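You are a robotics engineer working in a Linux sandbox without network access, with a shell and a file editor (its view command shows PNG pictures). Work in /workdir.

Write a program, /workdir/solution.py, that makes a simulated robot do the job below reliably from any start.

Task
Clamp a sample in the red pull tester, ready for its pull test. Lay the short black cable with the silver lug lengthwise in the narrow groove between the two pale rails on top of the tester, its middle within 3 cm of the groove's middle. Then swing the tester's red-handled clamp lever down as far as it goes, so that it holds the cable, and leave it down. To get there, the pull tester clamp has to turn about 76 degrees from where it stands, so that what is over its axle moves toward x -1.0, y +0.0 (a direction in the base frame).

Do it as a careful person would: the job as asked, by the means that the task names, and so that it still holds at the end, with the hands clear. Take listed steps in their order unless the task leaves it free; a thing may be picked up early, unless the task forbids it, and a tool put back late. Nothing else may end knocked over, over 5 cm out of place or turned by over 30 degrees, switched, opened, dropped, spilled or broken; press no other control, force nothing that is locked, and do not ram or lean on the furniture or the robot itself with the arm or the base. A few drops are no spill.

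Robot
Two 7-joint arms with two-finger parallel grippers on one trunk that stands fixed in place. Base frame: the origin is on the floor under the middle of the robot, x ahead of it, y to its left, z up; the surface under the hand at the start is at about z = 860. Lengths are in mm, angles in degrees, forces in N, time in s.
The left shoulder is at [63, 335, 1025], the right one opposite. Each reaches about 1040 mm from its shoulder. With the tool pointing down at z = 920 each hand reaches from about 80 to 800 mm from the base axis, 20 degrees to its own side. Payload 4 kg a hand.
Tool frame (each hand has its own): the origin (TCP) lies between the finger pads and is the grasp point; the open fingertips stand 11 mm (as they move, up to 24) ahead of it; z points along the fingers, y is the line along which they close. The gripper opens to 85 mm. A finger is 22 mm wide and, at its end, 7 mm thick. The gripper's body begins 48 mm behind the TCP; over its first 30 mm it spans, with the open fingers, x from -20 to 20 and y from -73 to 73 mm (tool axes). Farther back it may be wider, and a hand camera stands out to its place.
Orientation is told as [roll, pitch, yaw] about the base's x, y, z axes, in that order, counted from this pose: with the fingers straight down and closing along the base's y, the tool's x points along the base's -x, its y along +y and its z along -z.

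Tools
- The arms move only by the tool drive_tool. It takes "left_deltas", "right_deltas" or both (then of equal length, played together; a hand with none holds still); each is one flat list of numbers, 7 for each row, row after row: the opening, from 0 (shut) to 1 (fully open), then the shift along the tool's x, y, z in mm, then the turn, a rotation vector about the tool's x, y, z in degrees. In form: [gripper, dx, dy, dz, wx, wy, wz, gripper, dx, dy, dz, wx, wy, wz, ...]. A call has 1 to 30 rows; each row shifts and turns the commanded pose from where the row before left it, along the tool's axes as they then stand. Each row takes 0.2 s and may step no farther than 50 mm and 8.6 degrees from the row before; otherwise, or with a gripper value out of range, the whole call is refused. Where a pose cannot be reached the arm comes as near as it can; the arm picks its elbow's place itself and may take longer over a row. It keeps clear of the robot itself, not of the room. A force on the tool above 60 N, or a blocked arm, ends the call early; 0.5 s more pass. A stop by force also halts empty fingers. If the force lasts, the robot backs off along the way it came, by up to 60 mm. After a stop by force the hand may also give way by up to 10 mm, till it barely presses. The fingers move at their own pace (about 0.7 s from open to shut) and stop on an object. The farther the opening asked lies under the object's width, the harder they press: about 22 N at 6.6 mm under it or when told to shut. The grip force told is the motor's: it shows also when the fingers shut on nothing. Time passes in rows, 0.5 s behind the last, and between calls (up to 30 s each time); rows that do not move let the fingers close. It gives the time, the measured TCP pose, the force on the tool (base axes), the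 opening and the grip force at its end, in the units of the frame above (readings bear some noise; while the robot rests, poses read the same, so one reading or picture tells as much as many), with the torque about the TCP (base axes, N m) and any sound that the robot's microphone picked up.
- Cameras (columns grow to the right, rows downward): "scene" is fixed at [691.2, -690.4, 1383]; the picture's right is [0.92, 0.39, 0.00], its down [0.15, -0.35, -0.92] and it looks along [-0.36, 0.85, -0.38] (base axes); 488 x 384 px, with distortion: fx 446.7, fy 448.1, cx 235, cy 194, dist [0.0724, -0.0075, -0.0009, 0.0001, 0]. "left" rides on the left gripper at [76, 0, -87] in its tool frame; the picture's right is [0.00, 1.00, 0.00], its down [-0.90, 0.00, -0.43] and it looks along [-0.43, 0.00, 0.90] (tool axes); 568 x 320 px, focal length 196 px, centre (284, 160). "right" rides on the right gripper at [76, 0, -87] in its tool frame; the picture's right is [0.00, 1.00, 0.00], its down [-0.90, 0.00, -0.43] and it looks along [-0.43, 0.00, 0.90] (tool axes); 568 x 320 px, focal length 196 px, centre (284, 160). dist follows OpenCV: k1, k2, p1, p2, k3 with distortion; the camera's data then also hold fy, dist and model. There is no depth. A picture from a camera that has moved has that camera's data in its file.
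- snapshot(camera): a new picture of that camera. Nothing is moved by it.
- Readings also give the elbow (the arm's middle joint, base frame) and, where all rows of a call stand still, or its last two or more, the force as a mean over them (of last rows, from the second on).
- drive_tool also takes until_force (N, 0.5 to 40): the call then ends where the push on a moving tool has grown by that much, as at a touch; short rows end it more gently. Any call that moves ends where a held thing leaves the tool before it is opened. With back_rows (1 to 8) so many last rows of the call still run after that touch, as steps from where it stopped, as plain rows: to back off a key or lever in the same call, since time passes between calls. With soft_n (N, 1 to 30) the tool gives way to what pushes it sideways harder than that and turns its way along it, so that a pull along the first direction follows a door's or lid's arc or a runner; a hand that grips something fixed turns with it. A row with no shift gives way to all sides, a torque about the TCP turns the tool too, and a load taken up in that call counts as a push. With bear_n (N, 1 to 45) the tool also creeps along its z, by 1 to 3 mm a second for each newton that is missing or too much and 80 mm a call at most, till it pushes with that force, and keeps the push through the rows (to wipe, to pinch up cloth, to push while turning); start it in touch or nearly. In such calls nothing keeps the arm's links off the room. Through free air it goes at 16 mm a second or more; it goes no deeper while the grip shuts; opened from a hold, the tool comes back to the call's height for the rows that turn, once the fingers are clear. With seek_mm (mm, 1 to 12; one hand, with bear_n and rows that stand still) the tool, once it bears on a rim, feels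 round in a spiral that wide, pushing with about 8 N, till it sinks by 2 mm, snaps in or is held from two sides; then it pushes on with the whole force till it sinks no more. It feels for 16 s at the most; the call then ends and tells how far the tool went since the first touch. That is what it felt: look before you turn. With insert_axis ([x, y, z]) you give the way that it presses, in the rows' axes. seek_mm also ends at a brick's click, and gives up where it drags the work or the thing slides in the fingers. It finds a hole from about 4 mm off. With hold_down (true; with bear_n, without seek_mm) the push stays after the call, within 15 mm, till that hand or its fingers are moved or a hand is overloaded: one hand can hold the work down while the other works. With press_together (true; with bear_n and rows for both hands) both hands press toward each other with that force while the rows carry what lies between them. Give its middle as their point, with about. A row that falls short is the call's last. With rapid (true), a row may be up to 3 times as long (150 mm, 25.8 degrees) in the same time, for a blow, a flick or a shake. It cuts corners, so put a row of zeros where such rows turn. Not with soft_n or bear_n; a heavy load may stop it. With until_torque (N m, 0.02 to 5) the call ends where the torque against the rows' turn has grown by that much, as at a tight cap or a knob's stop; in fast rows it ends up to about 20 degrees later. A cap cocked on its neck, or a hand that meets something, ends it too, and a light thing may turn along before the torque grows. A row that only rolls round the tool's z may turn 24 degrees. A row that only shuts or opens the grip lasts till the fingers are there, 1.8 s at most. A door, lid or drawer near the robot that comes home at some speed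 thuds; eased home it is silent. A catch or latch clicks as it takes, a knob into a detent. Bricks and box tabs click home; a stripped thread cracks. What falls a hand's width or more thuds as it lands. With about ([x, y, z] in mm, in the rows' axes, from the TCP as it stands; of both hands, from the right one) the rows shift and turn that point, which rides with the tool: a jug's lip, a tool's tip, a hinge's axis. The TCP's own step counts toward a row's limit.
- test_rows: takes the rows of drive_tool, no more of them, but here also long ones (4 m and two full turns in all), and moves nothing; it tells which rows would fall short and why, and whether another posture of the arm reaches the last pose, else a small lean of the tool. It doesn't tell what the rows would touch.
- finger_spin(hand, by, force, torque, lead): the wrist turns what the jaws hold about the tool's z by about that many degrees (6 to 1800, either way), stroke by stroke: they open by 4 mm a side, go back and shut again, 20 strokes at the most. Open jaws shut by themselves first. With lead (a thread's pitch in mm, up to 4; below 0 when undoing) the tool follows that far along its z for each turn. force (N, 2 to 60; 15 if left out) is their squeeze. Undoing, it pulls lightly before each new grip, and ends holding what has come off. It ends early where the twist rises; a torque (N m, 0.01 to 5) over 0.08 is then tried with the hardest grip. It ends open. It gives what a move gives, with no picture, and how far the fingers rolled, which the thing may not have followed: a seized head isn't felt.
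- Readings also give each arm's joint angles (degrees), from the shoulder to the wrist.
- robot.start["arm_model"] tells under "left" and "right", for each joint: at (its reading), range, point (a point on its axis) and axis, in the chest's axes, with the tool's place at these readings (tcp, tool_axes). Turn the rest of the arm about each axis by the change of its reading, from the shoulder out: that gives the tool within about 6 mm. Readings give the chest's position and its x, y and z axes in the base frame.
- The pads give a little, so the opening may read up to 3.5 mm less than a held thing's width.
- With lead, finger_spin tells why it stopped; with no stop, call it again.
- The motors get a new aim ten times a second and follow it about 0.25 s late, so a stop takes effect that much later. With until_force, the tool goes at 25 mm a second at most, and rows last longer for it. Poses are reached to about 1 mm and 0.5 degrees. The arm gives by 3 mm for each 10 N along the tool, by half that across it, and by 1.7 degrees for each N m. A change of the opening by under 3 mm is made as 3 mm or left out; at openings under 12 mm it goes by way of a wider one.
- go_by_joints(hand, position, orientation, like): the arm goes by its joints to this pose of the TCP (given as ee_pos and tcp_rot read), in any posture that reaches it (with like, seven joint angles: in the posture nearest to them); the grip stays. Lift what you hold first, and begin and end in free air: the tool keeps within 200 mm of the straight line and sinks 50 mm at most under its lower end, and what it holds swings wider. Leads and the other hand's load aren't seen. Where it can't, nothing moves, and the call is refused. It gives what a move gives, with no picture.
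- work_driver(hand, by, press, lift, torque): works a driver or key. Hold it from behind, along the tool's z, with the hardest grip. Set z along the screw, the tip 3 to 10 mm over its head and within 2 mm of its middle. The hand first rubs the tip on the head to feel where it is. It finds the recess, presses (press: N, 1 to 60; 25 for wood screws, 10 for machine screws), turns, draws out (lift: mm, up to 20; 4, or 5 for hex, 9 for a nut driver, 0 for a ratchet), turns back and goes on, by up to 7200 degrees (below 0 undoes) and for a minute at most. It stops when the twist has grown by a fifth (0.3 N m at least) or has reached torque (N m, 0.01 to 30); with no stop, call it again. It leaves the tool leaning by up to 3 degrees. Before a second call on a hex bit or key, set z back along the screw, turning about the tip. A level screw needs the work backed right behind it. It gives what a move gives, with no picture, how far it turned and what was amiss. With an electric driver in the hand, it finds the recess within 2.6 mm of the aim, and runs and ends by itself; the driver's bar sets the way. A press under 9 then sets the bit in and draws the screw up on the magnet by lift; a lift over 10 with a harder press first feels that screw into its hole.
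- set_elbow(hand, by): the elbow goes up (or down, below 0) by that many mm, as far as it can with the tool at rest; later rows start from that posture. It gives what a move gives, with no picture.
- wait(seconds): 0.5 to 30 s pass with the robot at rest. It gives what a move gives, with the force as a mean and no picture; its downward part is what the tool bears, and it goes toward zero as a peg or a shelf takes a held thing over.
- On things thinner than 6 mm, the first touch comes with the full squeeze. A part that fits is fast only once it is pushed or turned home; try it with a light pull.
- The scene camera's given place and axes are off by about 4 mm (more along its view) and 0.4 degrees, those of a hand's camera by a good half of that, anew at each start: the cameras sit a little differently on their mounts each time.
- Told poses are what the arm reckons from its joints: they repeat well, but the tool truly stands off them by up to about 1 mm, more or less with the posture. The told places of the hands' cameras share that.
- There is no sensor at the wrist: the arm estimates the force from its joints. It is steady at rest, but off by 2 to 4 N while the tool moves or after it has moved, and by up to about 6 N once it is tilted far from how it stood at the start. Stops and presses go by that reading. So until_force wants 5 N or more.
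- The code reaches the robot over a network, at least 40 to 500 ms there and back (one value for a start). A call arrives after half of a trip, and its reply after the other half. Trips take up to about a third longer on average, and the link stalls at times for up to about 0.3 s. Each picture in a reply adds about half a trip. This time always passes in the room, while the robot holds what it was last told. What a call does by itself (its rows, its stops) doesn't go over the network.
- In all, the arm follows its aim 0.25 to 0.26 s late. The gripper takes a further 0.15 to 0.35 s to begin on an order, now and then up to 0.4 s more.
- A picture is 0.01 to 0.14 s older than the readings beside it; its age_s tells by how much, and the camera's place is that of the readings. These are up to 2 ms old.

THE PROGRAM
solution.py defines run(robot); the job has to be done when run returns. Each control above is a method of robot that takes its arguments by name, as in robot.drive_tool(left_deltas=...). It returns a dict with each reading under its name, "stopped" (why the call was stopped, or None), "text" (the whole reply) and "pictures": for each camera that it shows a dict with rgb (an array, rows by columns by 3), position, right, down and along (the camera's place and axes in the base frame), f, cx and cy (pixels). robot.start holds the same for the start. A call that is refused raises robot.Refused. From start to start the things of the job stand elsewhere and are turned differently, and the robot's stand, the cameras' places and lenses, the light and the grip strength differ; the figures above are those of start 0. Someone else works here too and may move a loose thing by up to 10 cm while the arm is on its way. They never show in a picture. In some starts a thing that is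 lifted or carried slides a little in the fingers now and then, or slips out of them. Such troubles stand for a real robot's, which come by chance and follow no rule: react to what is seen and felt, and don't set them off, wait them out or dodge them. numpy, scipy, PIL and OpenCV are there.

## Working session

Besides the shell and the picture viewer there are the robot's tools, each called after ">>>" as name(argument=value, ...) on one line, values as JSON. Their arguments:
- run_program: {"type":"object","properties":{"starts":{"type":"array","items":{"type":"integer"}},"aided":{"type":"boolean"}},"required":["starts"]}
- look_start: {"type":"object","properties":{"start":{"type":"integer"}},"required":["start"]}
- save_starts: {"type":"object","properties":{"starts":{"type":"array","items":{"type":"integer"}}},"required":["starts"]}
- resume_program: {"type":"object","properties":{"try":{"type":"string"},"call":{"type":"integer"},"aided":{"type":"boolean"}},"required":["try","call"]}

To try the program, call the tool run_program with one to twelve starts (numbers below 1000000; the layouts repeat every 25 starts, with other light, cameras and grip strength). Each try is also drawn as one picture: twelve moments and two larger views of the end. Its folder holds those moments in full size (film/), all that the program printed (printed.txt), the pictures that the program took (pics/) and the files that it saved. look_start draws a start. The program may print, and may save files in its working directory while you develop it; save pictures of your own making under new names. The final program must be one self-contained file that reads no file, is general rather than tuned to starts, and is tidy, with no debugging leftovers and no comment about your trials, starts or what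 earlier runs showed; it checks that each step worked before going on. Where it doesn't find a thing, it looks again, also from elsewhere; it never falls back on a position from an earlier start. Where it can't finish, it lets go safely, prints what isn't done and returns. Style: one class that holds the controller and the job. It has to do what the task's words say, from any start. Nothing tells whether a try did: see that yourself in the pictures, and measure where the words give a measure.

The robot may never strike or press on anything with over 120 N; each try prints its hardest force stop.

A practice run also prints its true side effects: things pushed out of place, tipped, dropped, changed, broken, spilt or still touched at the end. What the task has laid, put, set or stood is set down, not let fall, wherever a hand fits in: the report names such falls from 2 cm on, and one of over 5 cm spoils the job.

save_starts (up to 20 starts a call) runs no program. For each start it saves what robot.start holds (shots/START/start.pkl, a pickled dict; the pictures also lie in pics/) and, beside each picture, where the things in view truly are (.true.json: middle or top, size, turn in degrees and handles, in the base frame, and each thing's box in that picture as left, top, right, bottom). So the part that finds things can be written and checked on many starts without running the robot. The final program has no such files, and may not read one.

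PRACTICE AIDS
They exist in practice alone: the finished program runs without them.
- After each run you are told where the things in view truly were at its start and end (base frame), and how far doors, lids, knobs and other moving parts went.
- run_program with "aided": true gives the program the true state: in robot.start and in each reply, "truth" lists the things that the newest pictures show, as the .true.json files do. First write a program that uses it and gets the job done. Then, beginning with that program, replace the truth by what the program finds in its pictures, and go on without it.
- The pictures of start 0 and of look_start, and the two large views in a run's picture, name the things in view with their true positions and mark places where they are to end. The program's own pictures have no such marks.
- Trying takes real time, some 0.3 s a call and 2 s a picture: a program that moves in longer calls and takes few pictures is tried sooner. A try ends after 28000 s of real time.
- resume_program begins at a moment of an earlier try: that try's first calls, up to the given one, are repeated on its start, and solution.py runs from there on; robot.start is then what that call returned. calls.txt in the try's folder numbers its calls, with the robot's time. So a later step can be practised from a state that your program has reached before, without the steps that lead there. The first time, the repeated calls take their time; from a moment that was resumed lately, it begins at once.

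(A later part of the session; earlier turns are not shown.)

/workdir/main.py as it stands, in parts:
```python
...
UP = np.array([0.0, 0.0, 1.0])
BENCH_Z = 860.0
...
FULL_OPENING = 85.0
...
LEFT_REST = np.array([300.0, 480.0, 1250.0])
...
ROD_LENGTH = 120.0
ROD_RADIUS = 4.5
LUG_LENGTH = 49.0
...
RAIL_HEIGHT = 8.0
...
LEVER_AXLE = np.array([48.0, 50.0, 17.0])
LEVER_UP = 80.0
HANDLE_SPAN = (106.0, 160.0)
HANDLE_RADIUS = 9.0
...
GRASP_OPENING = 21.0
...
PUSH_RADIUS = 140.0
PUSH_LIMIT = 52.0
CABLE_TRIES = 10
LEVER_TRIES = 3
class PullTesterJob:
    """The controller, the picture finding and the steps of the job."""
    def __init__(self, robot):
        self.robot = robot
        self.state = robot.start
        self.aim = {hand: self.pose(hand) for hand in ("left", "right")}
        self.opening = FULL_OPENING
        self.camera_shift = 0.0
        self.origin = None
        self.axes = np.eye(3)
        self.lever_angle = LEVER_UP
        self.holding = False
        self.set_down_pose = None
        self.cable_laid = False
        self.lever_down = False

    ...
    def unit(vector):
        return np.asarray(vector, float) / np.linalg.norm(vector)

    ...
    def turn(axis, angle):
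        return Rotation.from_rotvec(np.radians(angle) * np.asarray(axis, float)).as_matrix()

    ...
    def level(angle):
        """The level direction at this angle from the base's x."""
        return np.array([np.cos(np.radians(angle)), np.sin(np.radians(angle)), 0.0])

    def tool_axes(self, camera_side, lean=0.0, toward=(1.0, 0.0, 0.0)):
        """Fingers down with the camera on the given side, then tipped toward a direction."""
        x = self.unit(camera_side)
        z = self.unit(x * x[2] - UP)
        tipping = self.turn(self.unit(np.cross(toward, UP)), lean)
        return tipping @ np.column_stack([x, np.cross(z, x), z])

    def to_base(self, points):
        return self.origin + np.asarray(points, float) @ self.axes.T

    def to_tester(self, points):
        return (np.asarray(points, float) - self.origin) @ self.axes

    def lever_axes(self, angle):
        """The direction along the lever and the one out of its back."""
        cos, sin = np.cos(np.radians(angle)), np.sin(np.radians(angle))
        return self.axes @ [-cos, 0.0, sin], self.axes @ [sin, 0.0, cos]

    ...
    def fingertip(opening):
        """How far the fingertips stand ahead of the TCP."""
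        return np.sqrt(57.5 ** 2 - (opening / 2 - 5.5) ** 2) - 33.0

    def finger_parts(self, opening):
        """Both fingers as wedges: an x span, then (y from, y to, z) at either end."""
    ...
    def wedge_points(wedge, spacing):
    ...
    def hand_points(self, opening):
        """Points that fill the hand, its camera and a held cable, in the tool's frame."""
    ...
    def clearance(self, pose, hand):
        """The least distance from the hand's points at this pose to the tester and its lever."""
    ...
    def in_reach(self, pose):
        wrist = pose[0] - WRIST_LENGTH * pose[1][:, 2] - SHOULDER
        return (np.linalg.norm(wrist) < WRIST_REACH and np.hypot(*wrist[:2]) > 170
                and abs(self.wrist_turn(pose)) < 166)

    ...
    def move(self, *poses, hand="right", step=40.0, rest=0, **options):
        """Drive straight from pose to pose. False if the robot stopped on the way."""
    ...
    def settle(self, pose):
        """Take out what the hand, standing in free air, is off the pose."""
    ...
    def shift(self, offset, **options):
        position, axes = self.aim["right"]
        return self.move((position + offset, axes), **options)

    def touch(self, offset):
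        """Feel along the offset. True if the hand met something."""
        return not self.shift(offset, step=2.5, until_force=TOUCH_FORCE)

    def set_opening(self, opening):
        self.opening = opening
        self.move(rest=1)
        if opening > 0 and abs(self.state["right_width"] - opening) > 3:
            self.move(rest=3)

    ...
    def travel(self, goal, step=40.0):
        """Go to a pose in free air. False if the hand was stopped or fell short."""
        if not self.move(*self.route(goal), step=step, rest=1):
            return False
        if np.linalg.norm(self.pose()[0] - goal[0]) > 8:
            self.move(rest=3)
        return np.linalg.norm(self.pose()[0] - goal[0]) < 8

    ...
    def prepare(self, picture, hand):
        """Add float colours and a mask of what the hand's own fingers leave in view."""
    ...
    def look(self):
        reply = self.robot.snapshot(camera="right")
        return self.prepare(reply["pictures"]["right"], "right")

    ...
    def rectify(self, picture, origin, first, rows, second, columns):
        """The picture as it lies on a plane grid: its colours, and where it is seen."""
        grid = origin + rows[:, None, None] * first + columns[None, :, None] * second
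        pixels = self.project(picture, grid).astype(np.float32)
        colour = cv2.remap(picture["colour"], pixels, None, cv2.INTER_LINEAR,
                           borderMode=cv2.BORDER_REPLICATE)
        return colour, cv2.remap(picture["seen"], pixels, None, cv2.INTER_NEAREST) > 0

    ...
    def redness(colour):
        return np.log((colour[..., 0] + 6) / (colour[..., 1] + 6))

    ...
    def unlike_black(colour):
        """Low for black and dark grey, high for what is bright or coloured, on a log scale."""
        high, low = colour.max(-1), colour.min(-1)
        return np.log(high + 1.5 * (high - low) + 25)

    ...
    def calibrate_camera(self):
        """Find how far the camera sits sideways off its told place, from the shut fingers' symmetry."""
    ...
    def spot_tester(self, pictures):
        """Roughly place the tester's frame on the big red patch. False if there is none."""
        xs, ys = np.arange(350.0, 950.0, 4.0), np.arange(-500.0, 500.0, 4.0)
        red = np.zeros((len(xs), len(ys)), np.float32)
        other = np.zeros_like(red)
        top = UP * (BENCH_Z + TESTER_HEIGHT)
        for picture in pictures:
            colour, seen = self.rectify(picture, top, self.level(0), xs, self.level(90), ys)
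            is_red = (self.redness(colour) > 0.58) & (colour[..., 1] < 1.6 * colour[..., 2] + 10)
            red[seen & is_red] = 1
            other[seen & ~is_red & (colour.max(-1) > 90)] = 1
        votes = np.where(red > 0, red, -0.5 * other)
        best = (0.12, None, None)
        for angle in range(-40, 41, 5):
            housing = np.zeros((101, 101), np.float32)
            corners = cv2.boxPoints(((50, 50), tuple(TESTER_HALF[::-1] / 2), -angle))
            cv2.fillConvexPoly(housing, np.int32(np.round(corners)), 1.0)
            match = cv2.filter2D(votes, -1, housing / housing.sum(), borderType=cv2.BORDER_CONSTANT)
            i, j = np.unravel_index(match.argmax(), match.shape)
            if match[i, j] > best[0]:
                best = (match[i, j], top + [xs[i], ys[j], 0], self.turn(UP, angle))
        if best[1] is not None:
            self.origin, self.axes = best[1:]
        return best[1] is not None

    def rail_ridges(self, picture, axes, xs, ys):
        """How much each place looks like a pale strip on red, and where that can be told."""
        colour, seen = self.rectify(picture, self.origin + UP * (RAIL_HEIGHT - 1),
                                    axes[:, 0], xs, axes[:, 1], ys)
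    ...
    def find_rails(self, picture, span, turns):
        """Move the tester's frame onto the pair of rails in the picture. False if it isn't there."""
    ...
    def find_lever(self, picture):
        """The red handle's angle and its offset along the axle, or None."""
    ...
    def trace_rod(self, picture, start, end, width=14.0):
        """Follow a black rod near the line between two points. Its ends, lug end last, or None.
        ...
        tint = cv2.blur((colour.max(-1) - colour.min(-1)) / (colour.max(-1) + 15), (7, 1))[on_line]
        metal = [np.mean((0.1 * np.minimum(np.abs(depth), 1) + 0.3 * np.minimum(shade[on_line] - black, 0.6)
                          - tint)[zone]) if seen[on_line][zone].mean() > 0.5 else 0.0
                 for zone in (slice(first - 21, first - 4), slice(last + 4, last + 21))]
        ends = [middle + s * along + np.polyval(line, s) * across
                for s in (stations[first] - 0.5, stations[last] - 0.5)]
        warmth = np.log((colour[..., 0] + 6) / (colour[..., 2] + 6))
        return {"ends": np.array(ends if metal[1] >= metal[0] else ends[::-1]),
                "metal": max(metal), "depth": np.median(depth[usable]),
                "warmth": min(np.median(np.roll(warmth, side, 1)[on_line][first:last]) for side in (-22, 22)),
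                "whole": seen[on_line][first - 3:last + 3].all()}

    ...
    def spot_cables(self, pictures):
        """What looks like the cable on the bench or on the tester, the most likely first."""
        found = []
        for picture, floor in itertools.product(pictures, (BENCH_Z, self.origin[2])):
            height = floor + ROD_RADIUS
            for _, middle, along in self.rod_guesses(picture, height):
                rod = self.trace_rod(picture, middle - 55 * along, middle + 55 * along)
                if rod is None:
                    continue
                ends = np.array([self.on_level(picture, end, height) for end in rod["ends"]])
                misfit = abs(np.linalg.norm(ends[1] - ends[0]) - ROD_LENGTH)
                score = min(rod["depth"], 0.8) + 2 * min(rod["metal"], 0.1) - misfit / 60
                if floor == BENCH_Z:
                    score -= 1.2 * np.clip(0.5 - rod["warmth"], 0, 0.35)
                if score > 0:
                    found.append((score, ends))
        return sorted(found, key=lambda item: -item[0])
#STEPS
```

```bash
cd /workdir; python3 - <<'E'
s=open('main.py').read()
s=s.replace('''        self.origin, self.axes = best[1:]

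        xs, ys = np.arange(-30, 30.1, 0.5)''','''        self.origin, self.axes = best[1:]
        return self.align_to_rails(picture)

    def align_to_rails(self, picture):
        """Put the frame's y exactly on the line midway between the rails. False if they aren't seen."""
        xs, ys = np.arange(-30, 30.1, 0.5)''')
s=s.replace('''                "metal": max(metal), "depth"''','''                "metal": max(metal), "lug": abs(metal[1] - metal[0]), "depth"''')
s=s.replace('''                    found.append((score, ends))
        return sorted(found, key=lambda item: -item[0])
''','''                    found.append(dict(rod, ends=ends, score=score))
        return sorted(found, key=lambda rod: -rod["score"])
''')
s=s.replace('''        self.holding = False
        self.set_down_pose = None
''','''        self.holding = False
        self.pictures = []
        self.failed_grasps = []
''')
steps='''
    def view_poses(self, ends):
        """Two poses side by side from which the camera has the whole cable in view."""
        along = self.unit((ends[1] - ends[0]) * [1, 1, 0])
        hand = self.hand_points(FULL_OPENING)[::3]
        for height, lean, sign in itertools.product((100, 140, 190, 240), (0, 20, 35), (1, -1)):
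            axes = self.tool_axes(sign * along, lean, self.axes[:, 0])
            centre = self.cable_middle(ends) - axes @ [10.0, 0.0, height]
            poses = [(centre + side * axes[:, 1], axes) for side in (-30, 30)]
            if all(self.in_reach(pose) and self.clearance(pose, hand) > 16 for pose in poses):
                return poses
        return []

    def cable_middle(self, ends):
        return ends.mean(0) + LUG_LENGTH / 2 * self.unit(ends[1] - ends[0])

    def triangulate(self, pictures, rods):
        """The rod's ends from two views, or None if the views don't agree on a rod of its size."""
        views = [rod["ends"] for rod in rods]
        if np.dot(*(ends[1] - ends[0] for ends in views)) < 0:
            unsure = int(rods[1]["lug"] < rods[0]["lug"])
            views[unsure] = views[unsure][::-1]
        eyes = [picture["position"] for picture in pictures]
        ends = []
        for first, second in zip(*views):
            sights = np.column_stack([first - eyes[0], eyes[1] - second])
            reach = np.linalg.lstsq(sights, eyes[1] - eyes[0], rcond=None)[0]
            pair = np.array([eyes[0] + reach[0] * sights[:, 0], eyes[1] - reach[1] * sights[:, 1]])
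            if np.linalg.norm(pair[1] - pair[0]) > 7:
                return None
            ends.append(pair.mean(0))
        ends = np.array(ends)
        fits = abs(np.linalg.norm(ends[1] - ends[0]) - ROD_LENGTH) < 11
        return ends if fits and ends[:, 2].min() > BENCH_Z - 8 else None

    def measure_cable(self, guess):
        """Look closely from two places at what may be the cable. The rod's ends, or None."""
        for _ in range(3):
            self.pictures, rods = [], []
            for pose in self.view_poses(guess):
                self.opening = FULL_OPENING
                if not self.travel(pose):
                    return None
                self.pictures.append(self.look())
                rod = self.trace_rod(self.pictures[-1], *guess)
                if rod is None or abs(np.linalg.norm(np.diff(rod["ends"], axis=0)) - ROD_LENGTH) > 25:
                    rod = next(iter(self.spot_cables(self.pictures[-1:])), rod)
                rods.append(rod)
            if not rods or rods[1] is None:
                return None
            ends = self.triangulate(self.pictures, rods) if rods[0] else None
            if ends is not None and np.linalg.norm(ends - guess, axis=1).max() < 30:
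                return ends
            guess = rods[1]["ends"] if ends is None else ends
        return ends

    def search_poses(self):
        """Places from which the bench in front of the tester, and the tester's top, can be seen."""
        back = -self.axes[:, 0]
        for place, lean in (((-190, -60, 200), 0), ((-190, 130, 200), 0), ((-190, -280, 200), -0),
                            ((-120, -40, 190), 20), ((-270, -60, 160), 0), ((-120, 60, 230), 30)):
            pose = (self.to_base(place), self.tool_axes(self.turn(UP, -25) @ back, lean, -back))
            if self.in_reach(pose):
                yield pose

    def find_cable(self):
        """The rod's ends, lug end last: from the newest pictures, else from other places."""
        rejected = []
        for pose in itertools.chain([None], self.search_poses()):
            if pose is not None:
                self.opening = FULL_OPENING
                self.travel(pose)
                self.pictures = [self.look()]
            for rod in self.spot_cables(self.pictures)[:2]:
                place = rod["ends"].mean(0)
                if rod["score"] > 0.3 and sum(np.linalg.norm(place - old) < 30 for old in rejected) < 2:
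                    ends = self.measure_cable(rod["ends"])
                    if ends is not None:
                        return ends
                    rejected.append(place)
        return None

    def low_things(self, ends):
        """Points on the tops of the yellow and the white things that lie beside the cable."""
        picture, middle = self.pictures[-1], self.cable_middle(ends)
        along = self.unit((ends[1] - ends[0]) * [1, 1, 0])
        across = np.cross(UP, along)
        stations, offsets = np.arange(-110.0, 111, 2), np.arange(-150.0, 151, 2)
        points = [np.zeros((1, 3))]
        for thing, top in (("yellow", BENCH_Z + 25), ("white", BENCH_Z + 10)):
            origin = np.append(middle[:2], top - 5)
            colour, seen = self.rectify(picture, origin, along, stations, across, offsets)
            yellow = np.log((colour[..., 1] + 6) / (colour[..., 2] + 6))
            wood = seen & (yellow > 0.12) & (yellow < 0.85) & (self.redness(colour) < 0.5)
            if wood.sum() < 200:
                continue
            yellow -= np.median(yellow[wood])
            bright = colour[..., 2] > 1.6 * np.median(colour[..., 2][wood])
            found = (yellow > 0.55) if thing == "yellow" else (yellow < -0.2) & bright
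            found = cv2.morphologyEx(np.uint8(found & seen), cv2.MORPH_OPEN, np.ones((3, 3), np.uint8))
            i, j = np.nonzero(found * (np.abs(offsets) > 12))
            points.append(origin + 5 * UP + stations[i, None] * along + offsets[j, None] * across)
        return np.vstack(points)

    def rod_ahead(self):
        """How far ahead of the fingers the held black rod ends, or None if that isn't seen."""
        picture = self.look()
        position, axes = self.pose()
        stations, offsets = np.arange(13.0, 104.0), np.arange(-3.0, 3.1, 0.5)
        colour, _ = self.rectify(picture, position + 19 * axes[:, 2], axes[:, 0], stations,
                                 axes[:, 1], offsets)
        shade = self.unlike_black(colour).mean(1)
        rises = np.array([np.median(shade[k:k + 10]) - np.percentile(shade[:k], 85)
                          for k in range(6, len(stations) - 4)])
        if rises.max() < 0.25:
            return None
        near = 6 + np.flatnonzero(rises > min(0.6 * rises.max(), 0.35))[0]
        return stations[near + np.argmax(np.diff(shade[near - 1:near + 9]))]

    # ------------------------------------------------------------------- steps

    def locate_tester(self):
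        """Clear the left hand away and fix the tester's frame from two close looks at its rails."""
        self.pictures = [self.prepare(self.state["pictures"][hand], hand) for hand in ("right", "left")]
        self.move((LEFT_REST, self.tool_axes(self.level(240))), hand="left")
        self.set_opening(0.0)
        self.calibrate_camera()
        self.opening = FULL_OPENING
        pictures = self.pictures
        for y in (None, 0.0, -200.0, 150.0):
            if y is not None:
                self.move((np.array([340.0, y, 1220.0]), self.tool_axes(self.level(165), 15)), rest=3)
                pictures = [self.look()]
            if not self.spot_tester(pictures):
                continue
            for far in ((-105, 0, 125), (-130, -40, 160)):
                self.travel(self.over_groove(far))
                if self.find_rails(self.look(), 50, np.arange(-14, 14.1, 1.0)):
                    self.travel(self.over_groove((-25, -20, 85)))
                    if self.align_to_rails(self.look()):
                        return True
            self.travel(self.over_groove((-200, 0, 220)))
        return False

    def over_groove(self, place):
        """The hand at a place in the tester's frame, across the groove and leaning clear of the lever."""
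        for lean in (20, 25, 30, 35):
            pose = (self.to_base(place), self.tool_axes(self.axes[:, 1], lean, self.axes[:, 0]))
            if self.in_reach(pose):
                break
        return pose

    def plan_grasp(self, ends):
        """The best way to pinch the rod: the pose with the fingertips level with its underside."""
        along, middle = self.unit(ends[1] - ends[0]), self.cable_middle(ends)
        hand = self.hand_points(GRASP_OPENING)
        hand = hand[hand[:, 2] < 8]
        fingers = np.vstack([self.wedge_points(part, 4) for part in self.finger_parts(GRASP_OPENING)])
        low = self.low_things(ends)
        near_low = cKDTree(low[:, :2])
        plans = []
        for offset, sign, lean in itertools.product((-10, 8, -30, -48), (1, -1),
                                                    (0, 6, -6, 11, -11, 15, -15, 19, -19)):
            if sign * offset > 12:
                continue
            axes = self.turn(along, lean) @ self.tool_axes(sign * along)
            depth = self.fingertip(GRASP_OPENING) - ROD_RADIUS
            pose = (middle + offset * along - depth * axes[:, 2], axes)
            if not (self.in_reach(pose) and self.in_reach((pose[0] + 40 * UP, axes))):
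                continue
            room = self.clearance((pose[0] + 2 * UP, axes), hand)
            points = pose[0] + fingers @ axes.T
            distance, nearest = near_low.query(points[:, :2])
            low_room = np.maximum(distance, points[:, 2] - low[nearest, 2] + 4).min()
            cost = (abs(lean) + 0.15 * abs(offset + 10) + 5 * (sign < 0) + 5 * max(9 - room, 0)
                    + 2.5 * max(7 - low_room, 0)
                    + 12 * sum(np.linalg.norm(pose[0] - old) < 6 for old in self.failed_grasps))
            if room > 3:
                plans.append({"cost": cost, "pose": pose, "lean": lean, "middle": -sign * offset,
                              "rod_end": sign * (ROD_LENGTH * (sign > 0) - 84.5 - offset)})
        return min(plans, key=lambda plan: plan["cost"], default=None)

    def has_cable(self):
        self.holding = self.opening == 0 and 5.5 < self.state["right_width"] < 13
        return self.holding

    def let_go(self, rise=45.0):
        """Open the fingers a little and draw them straight back."""
        self.holding = False
        self.set_opening(17.0)
        self.shift(-rise * self.aim["right"][1][:, 2], step=15.0, rest=1)

    def grasp_cable(self, ends, plan):
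        """Come down astride the rod, after a last look at it, and pinch it. True if it is held."""
        position, axes = plan["pose"]
        self.opening = GRASP_OPENING
        above = (position - 32 * axes[:, 2], axes)
        if not self.travel(above):
            return False
        self.settle(above)
        picture = self.look()
        rod = self.trace_rod(picture, *ends, width=8.0)
        if rod is None:
            return False
        seen = (rod["ends"] - position) @ axes
        seen = seen[np.argsort(seen[:, 0])]
        slope = (seen[1, 1] - seen[0, 1]) / (seen[1, 0] - seen[0, 0])
        aside = seen[0, 1] - slope * seen[0, 0]
        if abs(aside) > 5 or abs(slope) > 0.08 or abs(seen[1, 0] - plan["rod_end"]) > 10:
            return False
        position = position + aside * axes[:, 1]
        self.failed_grasps.append(position)
        if self.move((position - 12 * axes[:, 2], axes), step=8.0, until_force=12):
            self.touch(17 * axes[:, 2])
        if abs(plan["lean"]) > 3:
            self.set_opening(13.5)
            self.shift(-3 * axes[:, 2])
            self.touch(7 * axes[:, 2])
        if (position - self.pose()[0]) @ axes[:, 2] > ROD_RADIUS + 4:
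            self.let_go()
            return False
        self.set_opening(0.0)
        if not self.has_cable():
            self.let_go()
            return False
        self.failed_grasps.pop()
        return True

    def put_back(self, pose):
        """Set the held cable down where it was taken from."""
        if self.travel((pose[0] - 25 * pose[1][:, 2], pose[1]), step=25.0) and self.has_cable():
            self.touch(26 * pose[1][:, 2])
        self.let_go()

    def lay_cable(self, plan):
        """Carry the held cable over the groove and set it down there. True if it was let go there."""
        taken = self.pose()
        self.shift(-32 * taken[1][:, 2], step=12.0)
        for place in ((-125, plan["middle"] * -1, 62), (-7, plan["middle"] * -1, 58)):
            hover = self.over_groove(place)
            if not (self.has_cable() and self.travel(hover, step=25.0) and self.has_cable()):
                return False
        end = self.rod_ahead()
        middle = None if end is None else plan["middle"] + end - plan["rod_end"]
        if middle is None or not -20 < middle < 55:
            self.put_back(taken)
            return False
        axes = hover[1]
        held = axes @ [middle, 0.0, self.fingertip(2 * ROD_RADIUS) - ROD_RADIUS]
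        above = (self.to_base([-0.5, 0, RAIL_HEIGHT + 16]) - held, axes)
        if not (self.move(above, step=8.0, rest=1) and self.has_cable()):
            return False
        self.settle(above)
        if self.has_cable() and self.touch(-16 * UP) and self.has_cable():
            self.shift(1.5 * UP)
        self.let_go()
        return True

    def is_seated(self, ends):
        """Whether the cable lies flat between the rails with its middle near the groove's."""
        tail, neck = self.to_tester(ends)
        eye = neck + (LUG_LENGTH - 8) * self.unit(neck - tail)
        middle = self.to_tester(self.cable_middle(ends))
        return (max(abs(tail[0]), abs(neck[0])) < 9 and abs(eye[0]) < 7 and abs(middle[1]) < 25
                and abs(neck[2] - tail[2]) < 4 and abs(middle[2] - ROD_RADIUS) < 6)

    def seat_cable(self):
        """Take the cable from wherever it is to the groove, till it is seen there. Its ends, or None."""
        ends = self.find_cable()
        for _ in range(CABLE_TRIES):
            if ends is None or self.is_seated(ends):
                return ends
            plan = self.plan_grasp(ends)
            laid = plan is not None and self.grasp_cable(ends, plan) and self.lay_cable(plan)
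            if self.has_cable():
                self.put_back(plan["pose"])
            ends = None
            if laid:
                lug_side = np.sign(plan["rod_end"] - plan["middle"] - 60)
                ends = self.measure_cable(self.to_base(
                    [[0, lug_side * y, ROD_RADIUS] for y in (84.5, 84.5 - ROD_LENGTH)]))
            if ends is None:
                self.pictures = [self.look()]
                ends = self.find_cable()
        return ends if ends is not None and self.is_seated(ends) else None

    def push_pose(self, angle, lean, offset, gap=0.0):
        """The shut fingers' edge on the back of the handle, with the lever at this angle."""
        along, back = self.lever_axes(angle)
        axes = self.tool_axes(-self.axes[:, 0], lean, self.axes[:, 0])
        overhang = (HANDLE_SPAN[1] - PUSH_RADIUS) * max(np.tan(np.radians(angle + lean - 90)), 0)
        edge = (self.to_base(LEVER_AXLE + [0, offset, 0]) + PUSH_RADIUS * along
                + (HANDLE_RADIUS + overhang + gap) * back)
        return edge - axes @ [11.0, 0.0, self.fingertip(0)], axes

    def push_lever(self, offset):
        """Push the handle round its arc with the shut fingers, till it goes no farther."""
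        for lean in (30, 35, 40, 45, 50):
            behind = self.push_pose(self.lever_angle, lean, offset, gap=14.0)
            above = (behind[0] - 45 * behind[1][:, 2], behind[1])
            if self.in_reach(behind) and self.in_reach(above):
                break
        self.opening = 0.0
        if not (self.travel(above) and self.move(behind, step=10.0, rest=1)):
            return
        self.settle(behind)
        angles = np.arange(-8, 95, 0.2)
        arc = np.array([self.push_pose(angle, lean, offset)[0] for angle in angles])
        side, stalls, before = self.axes[:, 1], 0, np.inf
        for _ in range(70):
            position = self.pose()[0]
            angle = angles[np.linalg.norm(arc - position, axis=1).argmin()]
            force = np.linalg.norm(self.state["right_wrist_force"])
            stalls = stalls + 1 if angle < 4 and before - angle < 0.65 else 0
            if stalls == 2 or force > PUSH_LIMIT or angle < -5:
                break
            stride = np.clip(min((PUSH_LIMIT - force) / 2, 1.5 * angle), 4.0, 16.0)
            way = self.push_pose(angle - np.degrees(stride / PUSH_RADIUS), lean, offset)[0] - position
            before = angle
            if not self.shift(way - 0.7 * side * (way @ side), step=6.0, rest=1):
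                break
        self.lever_angle = float(np.clip(angle, 0, LEVER_UP))
        position, axes = self.push_pose(self.lever_angle, lean, offset, gap=14.0)
        self.move((position, axes), (position - 45 * axes[:, 2], axes), step=10.0)

    def inspect_clamp(self, ends):
        """Look at the tester from in front. The lever's angle and offset, and whether the cable is in."""
        lever, cable_in = None, False
        self.opening = FULL_OPENING
        for place, lean in (((-125, 35, 200), 25), ((-160, 10, 160), 20), ((-90, 60, 235), 25)):
            self.travel((self.to_base(place), self.tool_axes(-self.axes[:, 0], lean, self.axes[:, 0])))
            self.pictures = [self.look()]
            lever = lever or self.find_lever(self.pictures[0])
            rod = self.trace_rod(self.pictures[0], *ends, width=7.0)
            cable_in = cable_in or (rod is not None
                                    and np.linalg.norm(rod["ends"].mean(0) - ends.mean(0)) < 30)
            if lever and cable_in:
                break
        return lever, cable_in

    def clamp_cable(self, ends):
        """Swing the lever down on the cable, checking both before and after."""
        for tries_left in range(LEVER_TRIES, -1, -1):
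            lever, self.cable_laid = self.inspect_clamp(ends)
            if lever is None:
                return
            self.lever_angle = lever[0]
            self.lever_down = lever[0] < 3.5
            if self.lever_down or not self.cable_laid or not tries_left:
                return
            self.push_lever(lever[1])

    def do_job(self):
        if not self.locate_tester():
            print("The pull tester's groove was not found.")
            return
        for _ in range(2):
            ends = self.seat_cable()
            self.cable_laid = ends is not None
            if not self.cable_laid:
                return
            self.clamp_cable(ends)
            if self.cable_laid or self.lever_angle < LEVER_UP - 8:
                return

    def run(self):
        try:
            self.do_job()
        except self.robot.Refused as refusal:
            print("The robot refused a move:", refusal)
        if not self.cable_laid:
            print("Not done: the cable is not seen lying in the groove.")
        if not self.lever_down:
            print("Not done: the clamp lever is not seen all the way down.")
        if self.cable_laid and self.lever_down:
            print("Done: the cable lies in the groove and the clamp lever is down.")


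def run(robot):
    PullTesterJob(robot).run()
'''
s=s.replace('#STEPS\n',steps)
open('main.py','w').write(s)
E
cat > dev/tail.py <<'E'


# ======== development wrapper (logs to a file) ========
import pickle as _pk, sys as _sys, traceback as _tb, functools as _ft
np.set_printoptions(precision=1,suppress=True,linewidth=250)
_log=open('log.txt','w'); _depth=[0]; _n=[0]; _T={}
def _w(*a): print('  '*_depth[0],*a,file=_log,flush=True)
def _f(v):
    if isinstance(v,np.ndarray): return np.array2string(v.ravel() if v.size<7 else v.ravel()[:0]).replace('  ',' ')
    if isinstance(v,dict): return '{pic}' if 'rgb' in v else '{'+', '.join(f'{k}:{_f(x)}' for k,x in v.items())+'}'
    if isinstance(v,(list,tuple)): return '('+', '.join(_f(x) for x in v[:4])+')'
    if isinstance(v,(float,np.floating)): return f'{v:.2f}'
    return str(v)
def _wrap(name):
    fn=getattr(PullTesterJob,name)
    def g(self,*a,**k):
        big=name in('locate_tester','find_cable','measure_cable','grasp_cable','lay_cable','push_lever','inspect_clamp','put_back','drag_clear','nudge')
        if big: _w('>',name,'t',self.state['clock']); _depth[0]+=1
        r=fn(self,*a,**k)
        if big: _depth[0]-=1
        x=''
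        if name in('find_rails','align_to_rails','spot_tester'): x=f'{self.origin} {np.degrees(np.arctan2(self.axes[1,0],self.axes[0,0])):.2f}'
        if name=='calibrate_camera': x=f'{self.camera_shift:.2f}'
        if name=='is_seated': x=_f(self.to_tester(a[0]))
        if name in('touch','set_opening','settle'): x=f"{self.state['right_ee_pos']} F{self.state['right_wrist_force']} w{self.state['right_width']}"
        if not(name=='trace_rod' and _sys._getframe(1).f_code.co_name=='spot_cables') and not(name=='travel' and r): _w('<',name,_f(r),x)
        return r
    setattr(PullTesterJob,name,g)
for _m in 'locate_tester calibrate_camera spot_tester find_rails align_to_rails find_lever trace_rod spot_cables triangulate measure_cable find_cable rod_ahead plan_grasp grasp_cable lay_cable put_back is_seated push_lever inspect_clamp touch set_opening settle travel drag_clear nudge'.split():
    if hasattr(PullTesterJob,_m): _wrap(_m)
class _Spy:
    def __init__(s,r): s._r=r; s.start=r.start; s.Refused=r.Refused; s.job=None; s.calls=0
    def __getattr__(s,n):
        def c(**k):
            if n=='drive_tool' and 'HOOK' in globals(): HOOK(s,k)
            r=getattr(s._r,n)(**k); s.calls+=1
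            for t in r.get('truth') or []: _T[t['name']]=t
            if n=='drive_tool':
                fr=_sys._getframe(); st=[]
                while fr: st.append(fr.f_code.co_name); fr=fr.f_back
                if r['stopped'] and 'touch' not in st: _w('!STOP',s.calls,r['stopped'][:150],r['right_ee_pos'],r['right_wrist_force'],r['right_width'])
                if 'push_lever' in st and 'shift' in st: _w('p',s.job.to_tester(r['right_ee_pos']),r['right_wrist_force'])
                for l in r['text'].split('\n'):
                    if 'sound' in l or 'short' in l or 'heard' in l: _w('!TXT',l[:160])
            if n=='snapshot':
                c_=_T.get('crimped cable tail',{}); _n[0]+=1
                _w('snap',_n[0],'call',s.calls,s.job.state['right_ee_pos'],s.job.state['right_tcp_rot'],'J7',s.job.state['right_joint angles'][6],*( ['TRUE',c_.get('centre'),c_.get('yaw'),c_.get('tilt'),_T.get('pull tester clamp',{}).get('now')] if _T else []))
                _pk.dump((r['pictures']['right'],{a:b for a,b in s.job.state.items() if a not in('pictures','truth')},dict(_T),{a:getattr(s.job,a) for a in('origin','axes','camera_shift','opening','lever_angle')}),open(f's{_n[0]:02d}.pkl','wb'))
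            return r
        return c
def run(robot):
    spy=_Spy(robot); spy.job=PullTesterJob(spy)
    try: spy.job.run()
    except Exception: _w(_tb.format_exc()); raise
    _w('END',spy.job.cable_laid,spy.job.lever_down)
E
cat main.py dev/tail.py > solution.py; python3 -c "import ast;ast.parse(open('solution.py').read())"
```

```text
(no output)
```

>>> run_program(starts=[0], aided=true)

```text
start 0: the program ran to its end; ended at 207 s after 96 calls; force stops 0; side effects: none; picture: runs/008_start0/film.png
truly, at the start (base frame, mm): crimped cable tail middle [399.0, -90.0, 865.0], turned 90.0 degrees; pull tester groove top [600.0, -10.0, 940.0], turned -90.0 degrees; pull tester clamp middle [634.0, 40.0, 1037.0], turned to 80.0 degrees (shut 0.0, open 80.0); pull tester wheel middle [608.0, -206.0, 990.0], turned to 0.0 degrees (shut 0.0, open 360.0); bag of cable ties middle [431.0, 149.0, 866.0]; pull tester zero button middle [524.0, -60.0, 912.0], slid to -0.0 (shut 0.0, open 4.0); stripped cable tail middle [415.0, -330.0, 868.0], turned -90.0 degrees; stripped cable tail middle [440.0, -330.0, 868.0], turned -90.0 degrees; stripped tail tray middle [440.0, -330.0, 872.0], turned -180.0 degrees; stripped cable tail middle [465.0, -330.0, 868.0], turned -90.0 degrees; hot air dial middle [490.0, 375.0, 891.0], turned to 0.0 degrees (shut 0.0, open 120.0); length of yellow wire middle [398.0, 402.0, 862.0]; sleeved cable tail middle [379.0, 416.0, 865.0], turned -94.0 degrees
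truly, at the end (base frame, mm): crimped cable tail middle [604.0, -11.0, 945.0], turned 91.0 degrees; pull tester groove top [600.0, -10.0, 940.0], turned -90.0 degrees; pull tester clamp middle [634.0, 40.0, 1037.0], turned to 80.0 degrees (shut 0.0, open 80.0); pull tester zero button middle [524.0, -60.0, 912.0], slid to -0.0 (shut 0.0, open 4.0); pull tester wheel middle [608.0, -206.0, 990.0], turned to 0.0 degrees (shut 0.0, open 360.0); bag of cable ties middle [431.0, 149.0, 866.0]; wiring bench first drawer middle [481.0, 0.0, 735.0], slid to 0.0 (shut 0.0, open 360.0); stripped cable tail middle [465.0, -330.0, 868.0], turned -90.0 degrees; stripped cable tail middle [440.0, -330.0, 868.0], turned -90.0 degrees; sleeved cable tail middle [379.0, 416.0, 865.0], turned -94.0 degrees; stripped tail tray middle [440.0, -330.0, 872.0], turned -180.0 degrees; length of yellow wire middle [398.0, 402.0, 862.0]; stripped cable tail middle [415.0, -330.0, 868.0], turned -90.0 degrees; hot air dial middle [490.0, 375.0, 891.0], turned to 0.0 degrees (shut 0.0, open 120.0)
truly, parts that move: pull tester clamp turns from 0 (shut) to 80 (open) degrees: 80 at the start, 80 to 80 on the way, 80 at the end; pull tester wheel turns from 0 (shut) to 360 (open) degrees: 0 at the start, 0 to 0 on the way, 0 at the end; pull tester zero button slides from 0 (shut) to 4 (open) mm: -0 at the start, -0 to -0 on the way, -0 at the end; hot air dial turns from 0 (shut) to 120 (open) degrees: 0 at the start, 0 to 0 on the way, 0 at the end; wiring bench first drawer slides from 0 (shut) to 360 (open) mm: 0 at the start, 0 to 0 on the way, 0 at the end
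Not done: the cable is not seen lying in the groove.
Not done: the clamp lever is not seen all the way down.
```

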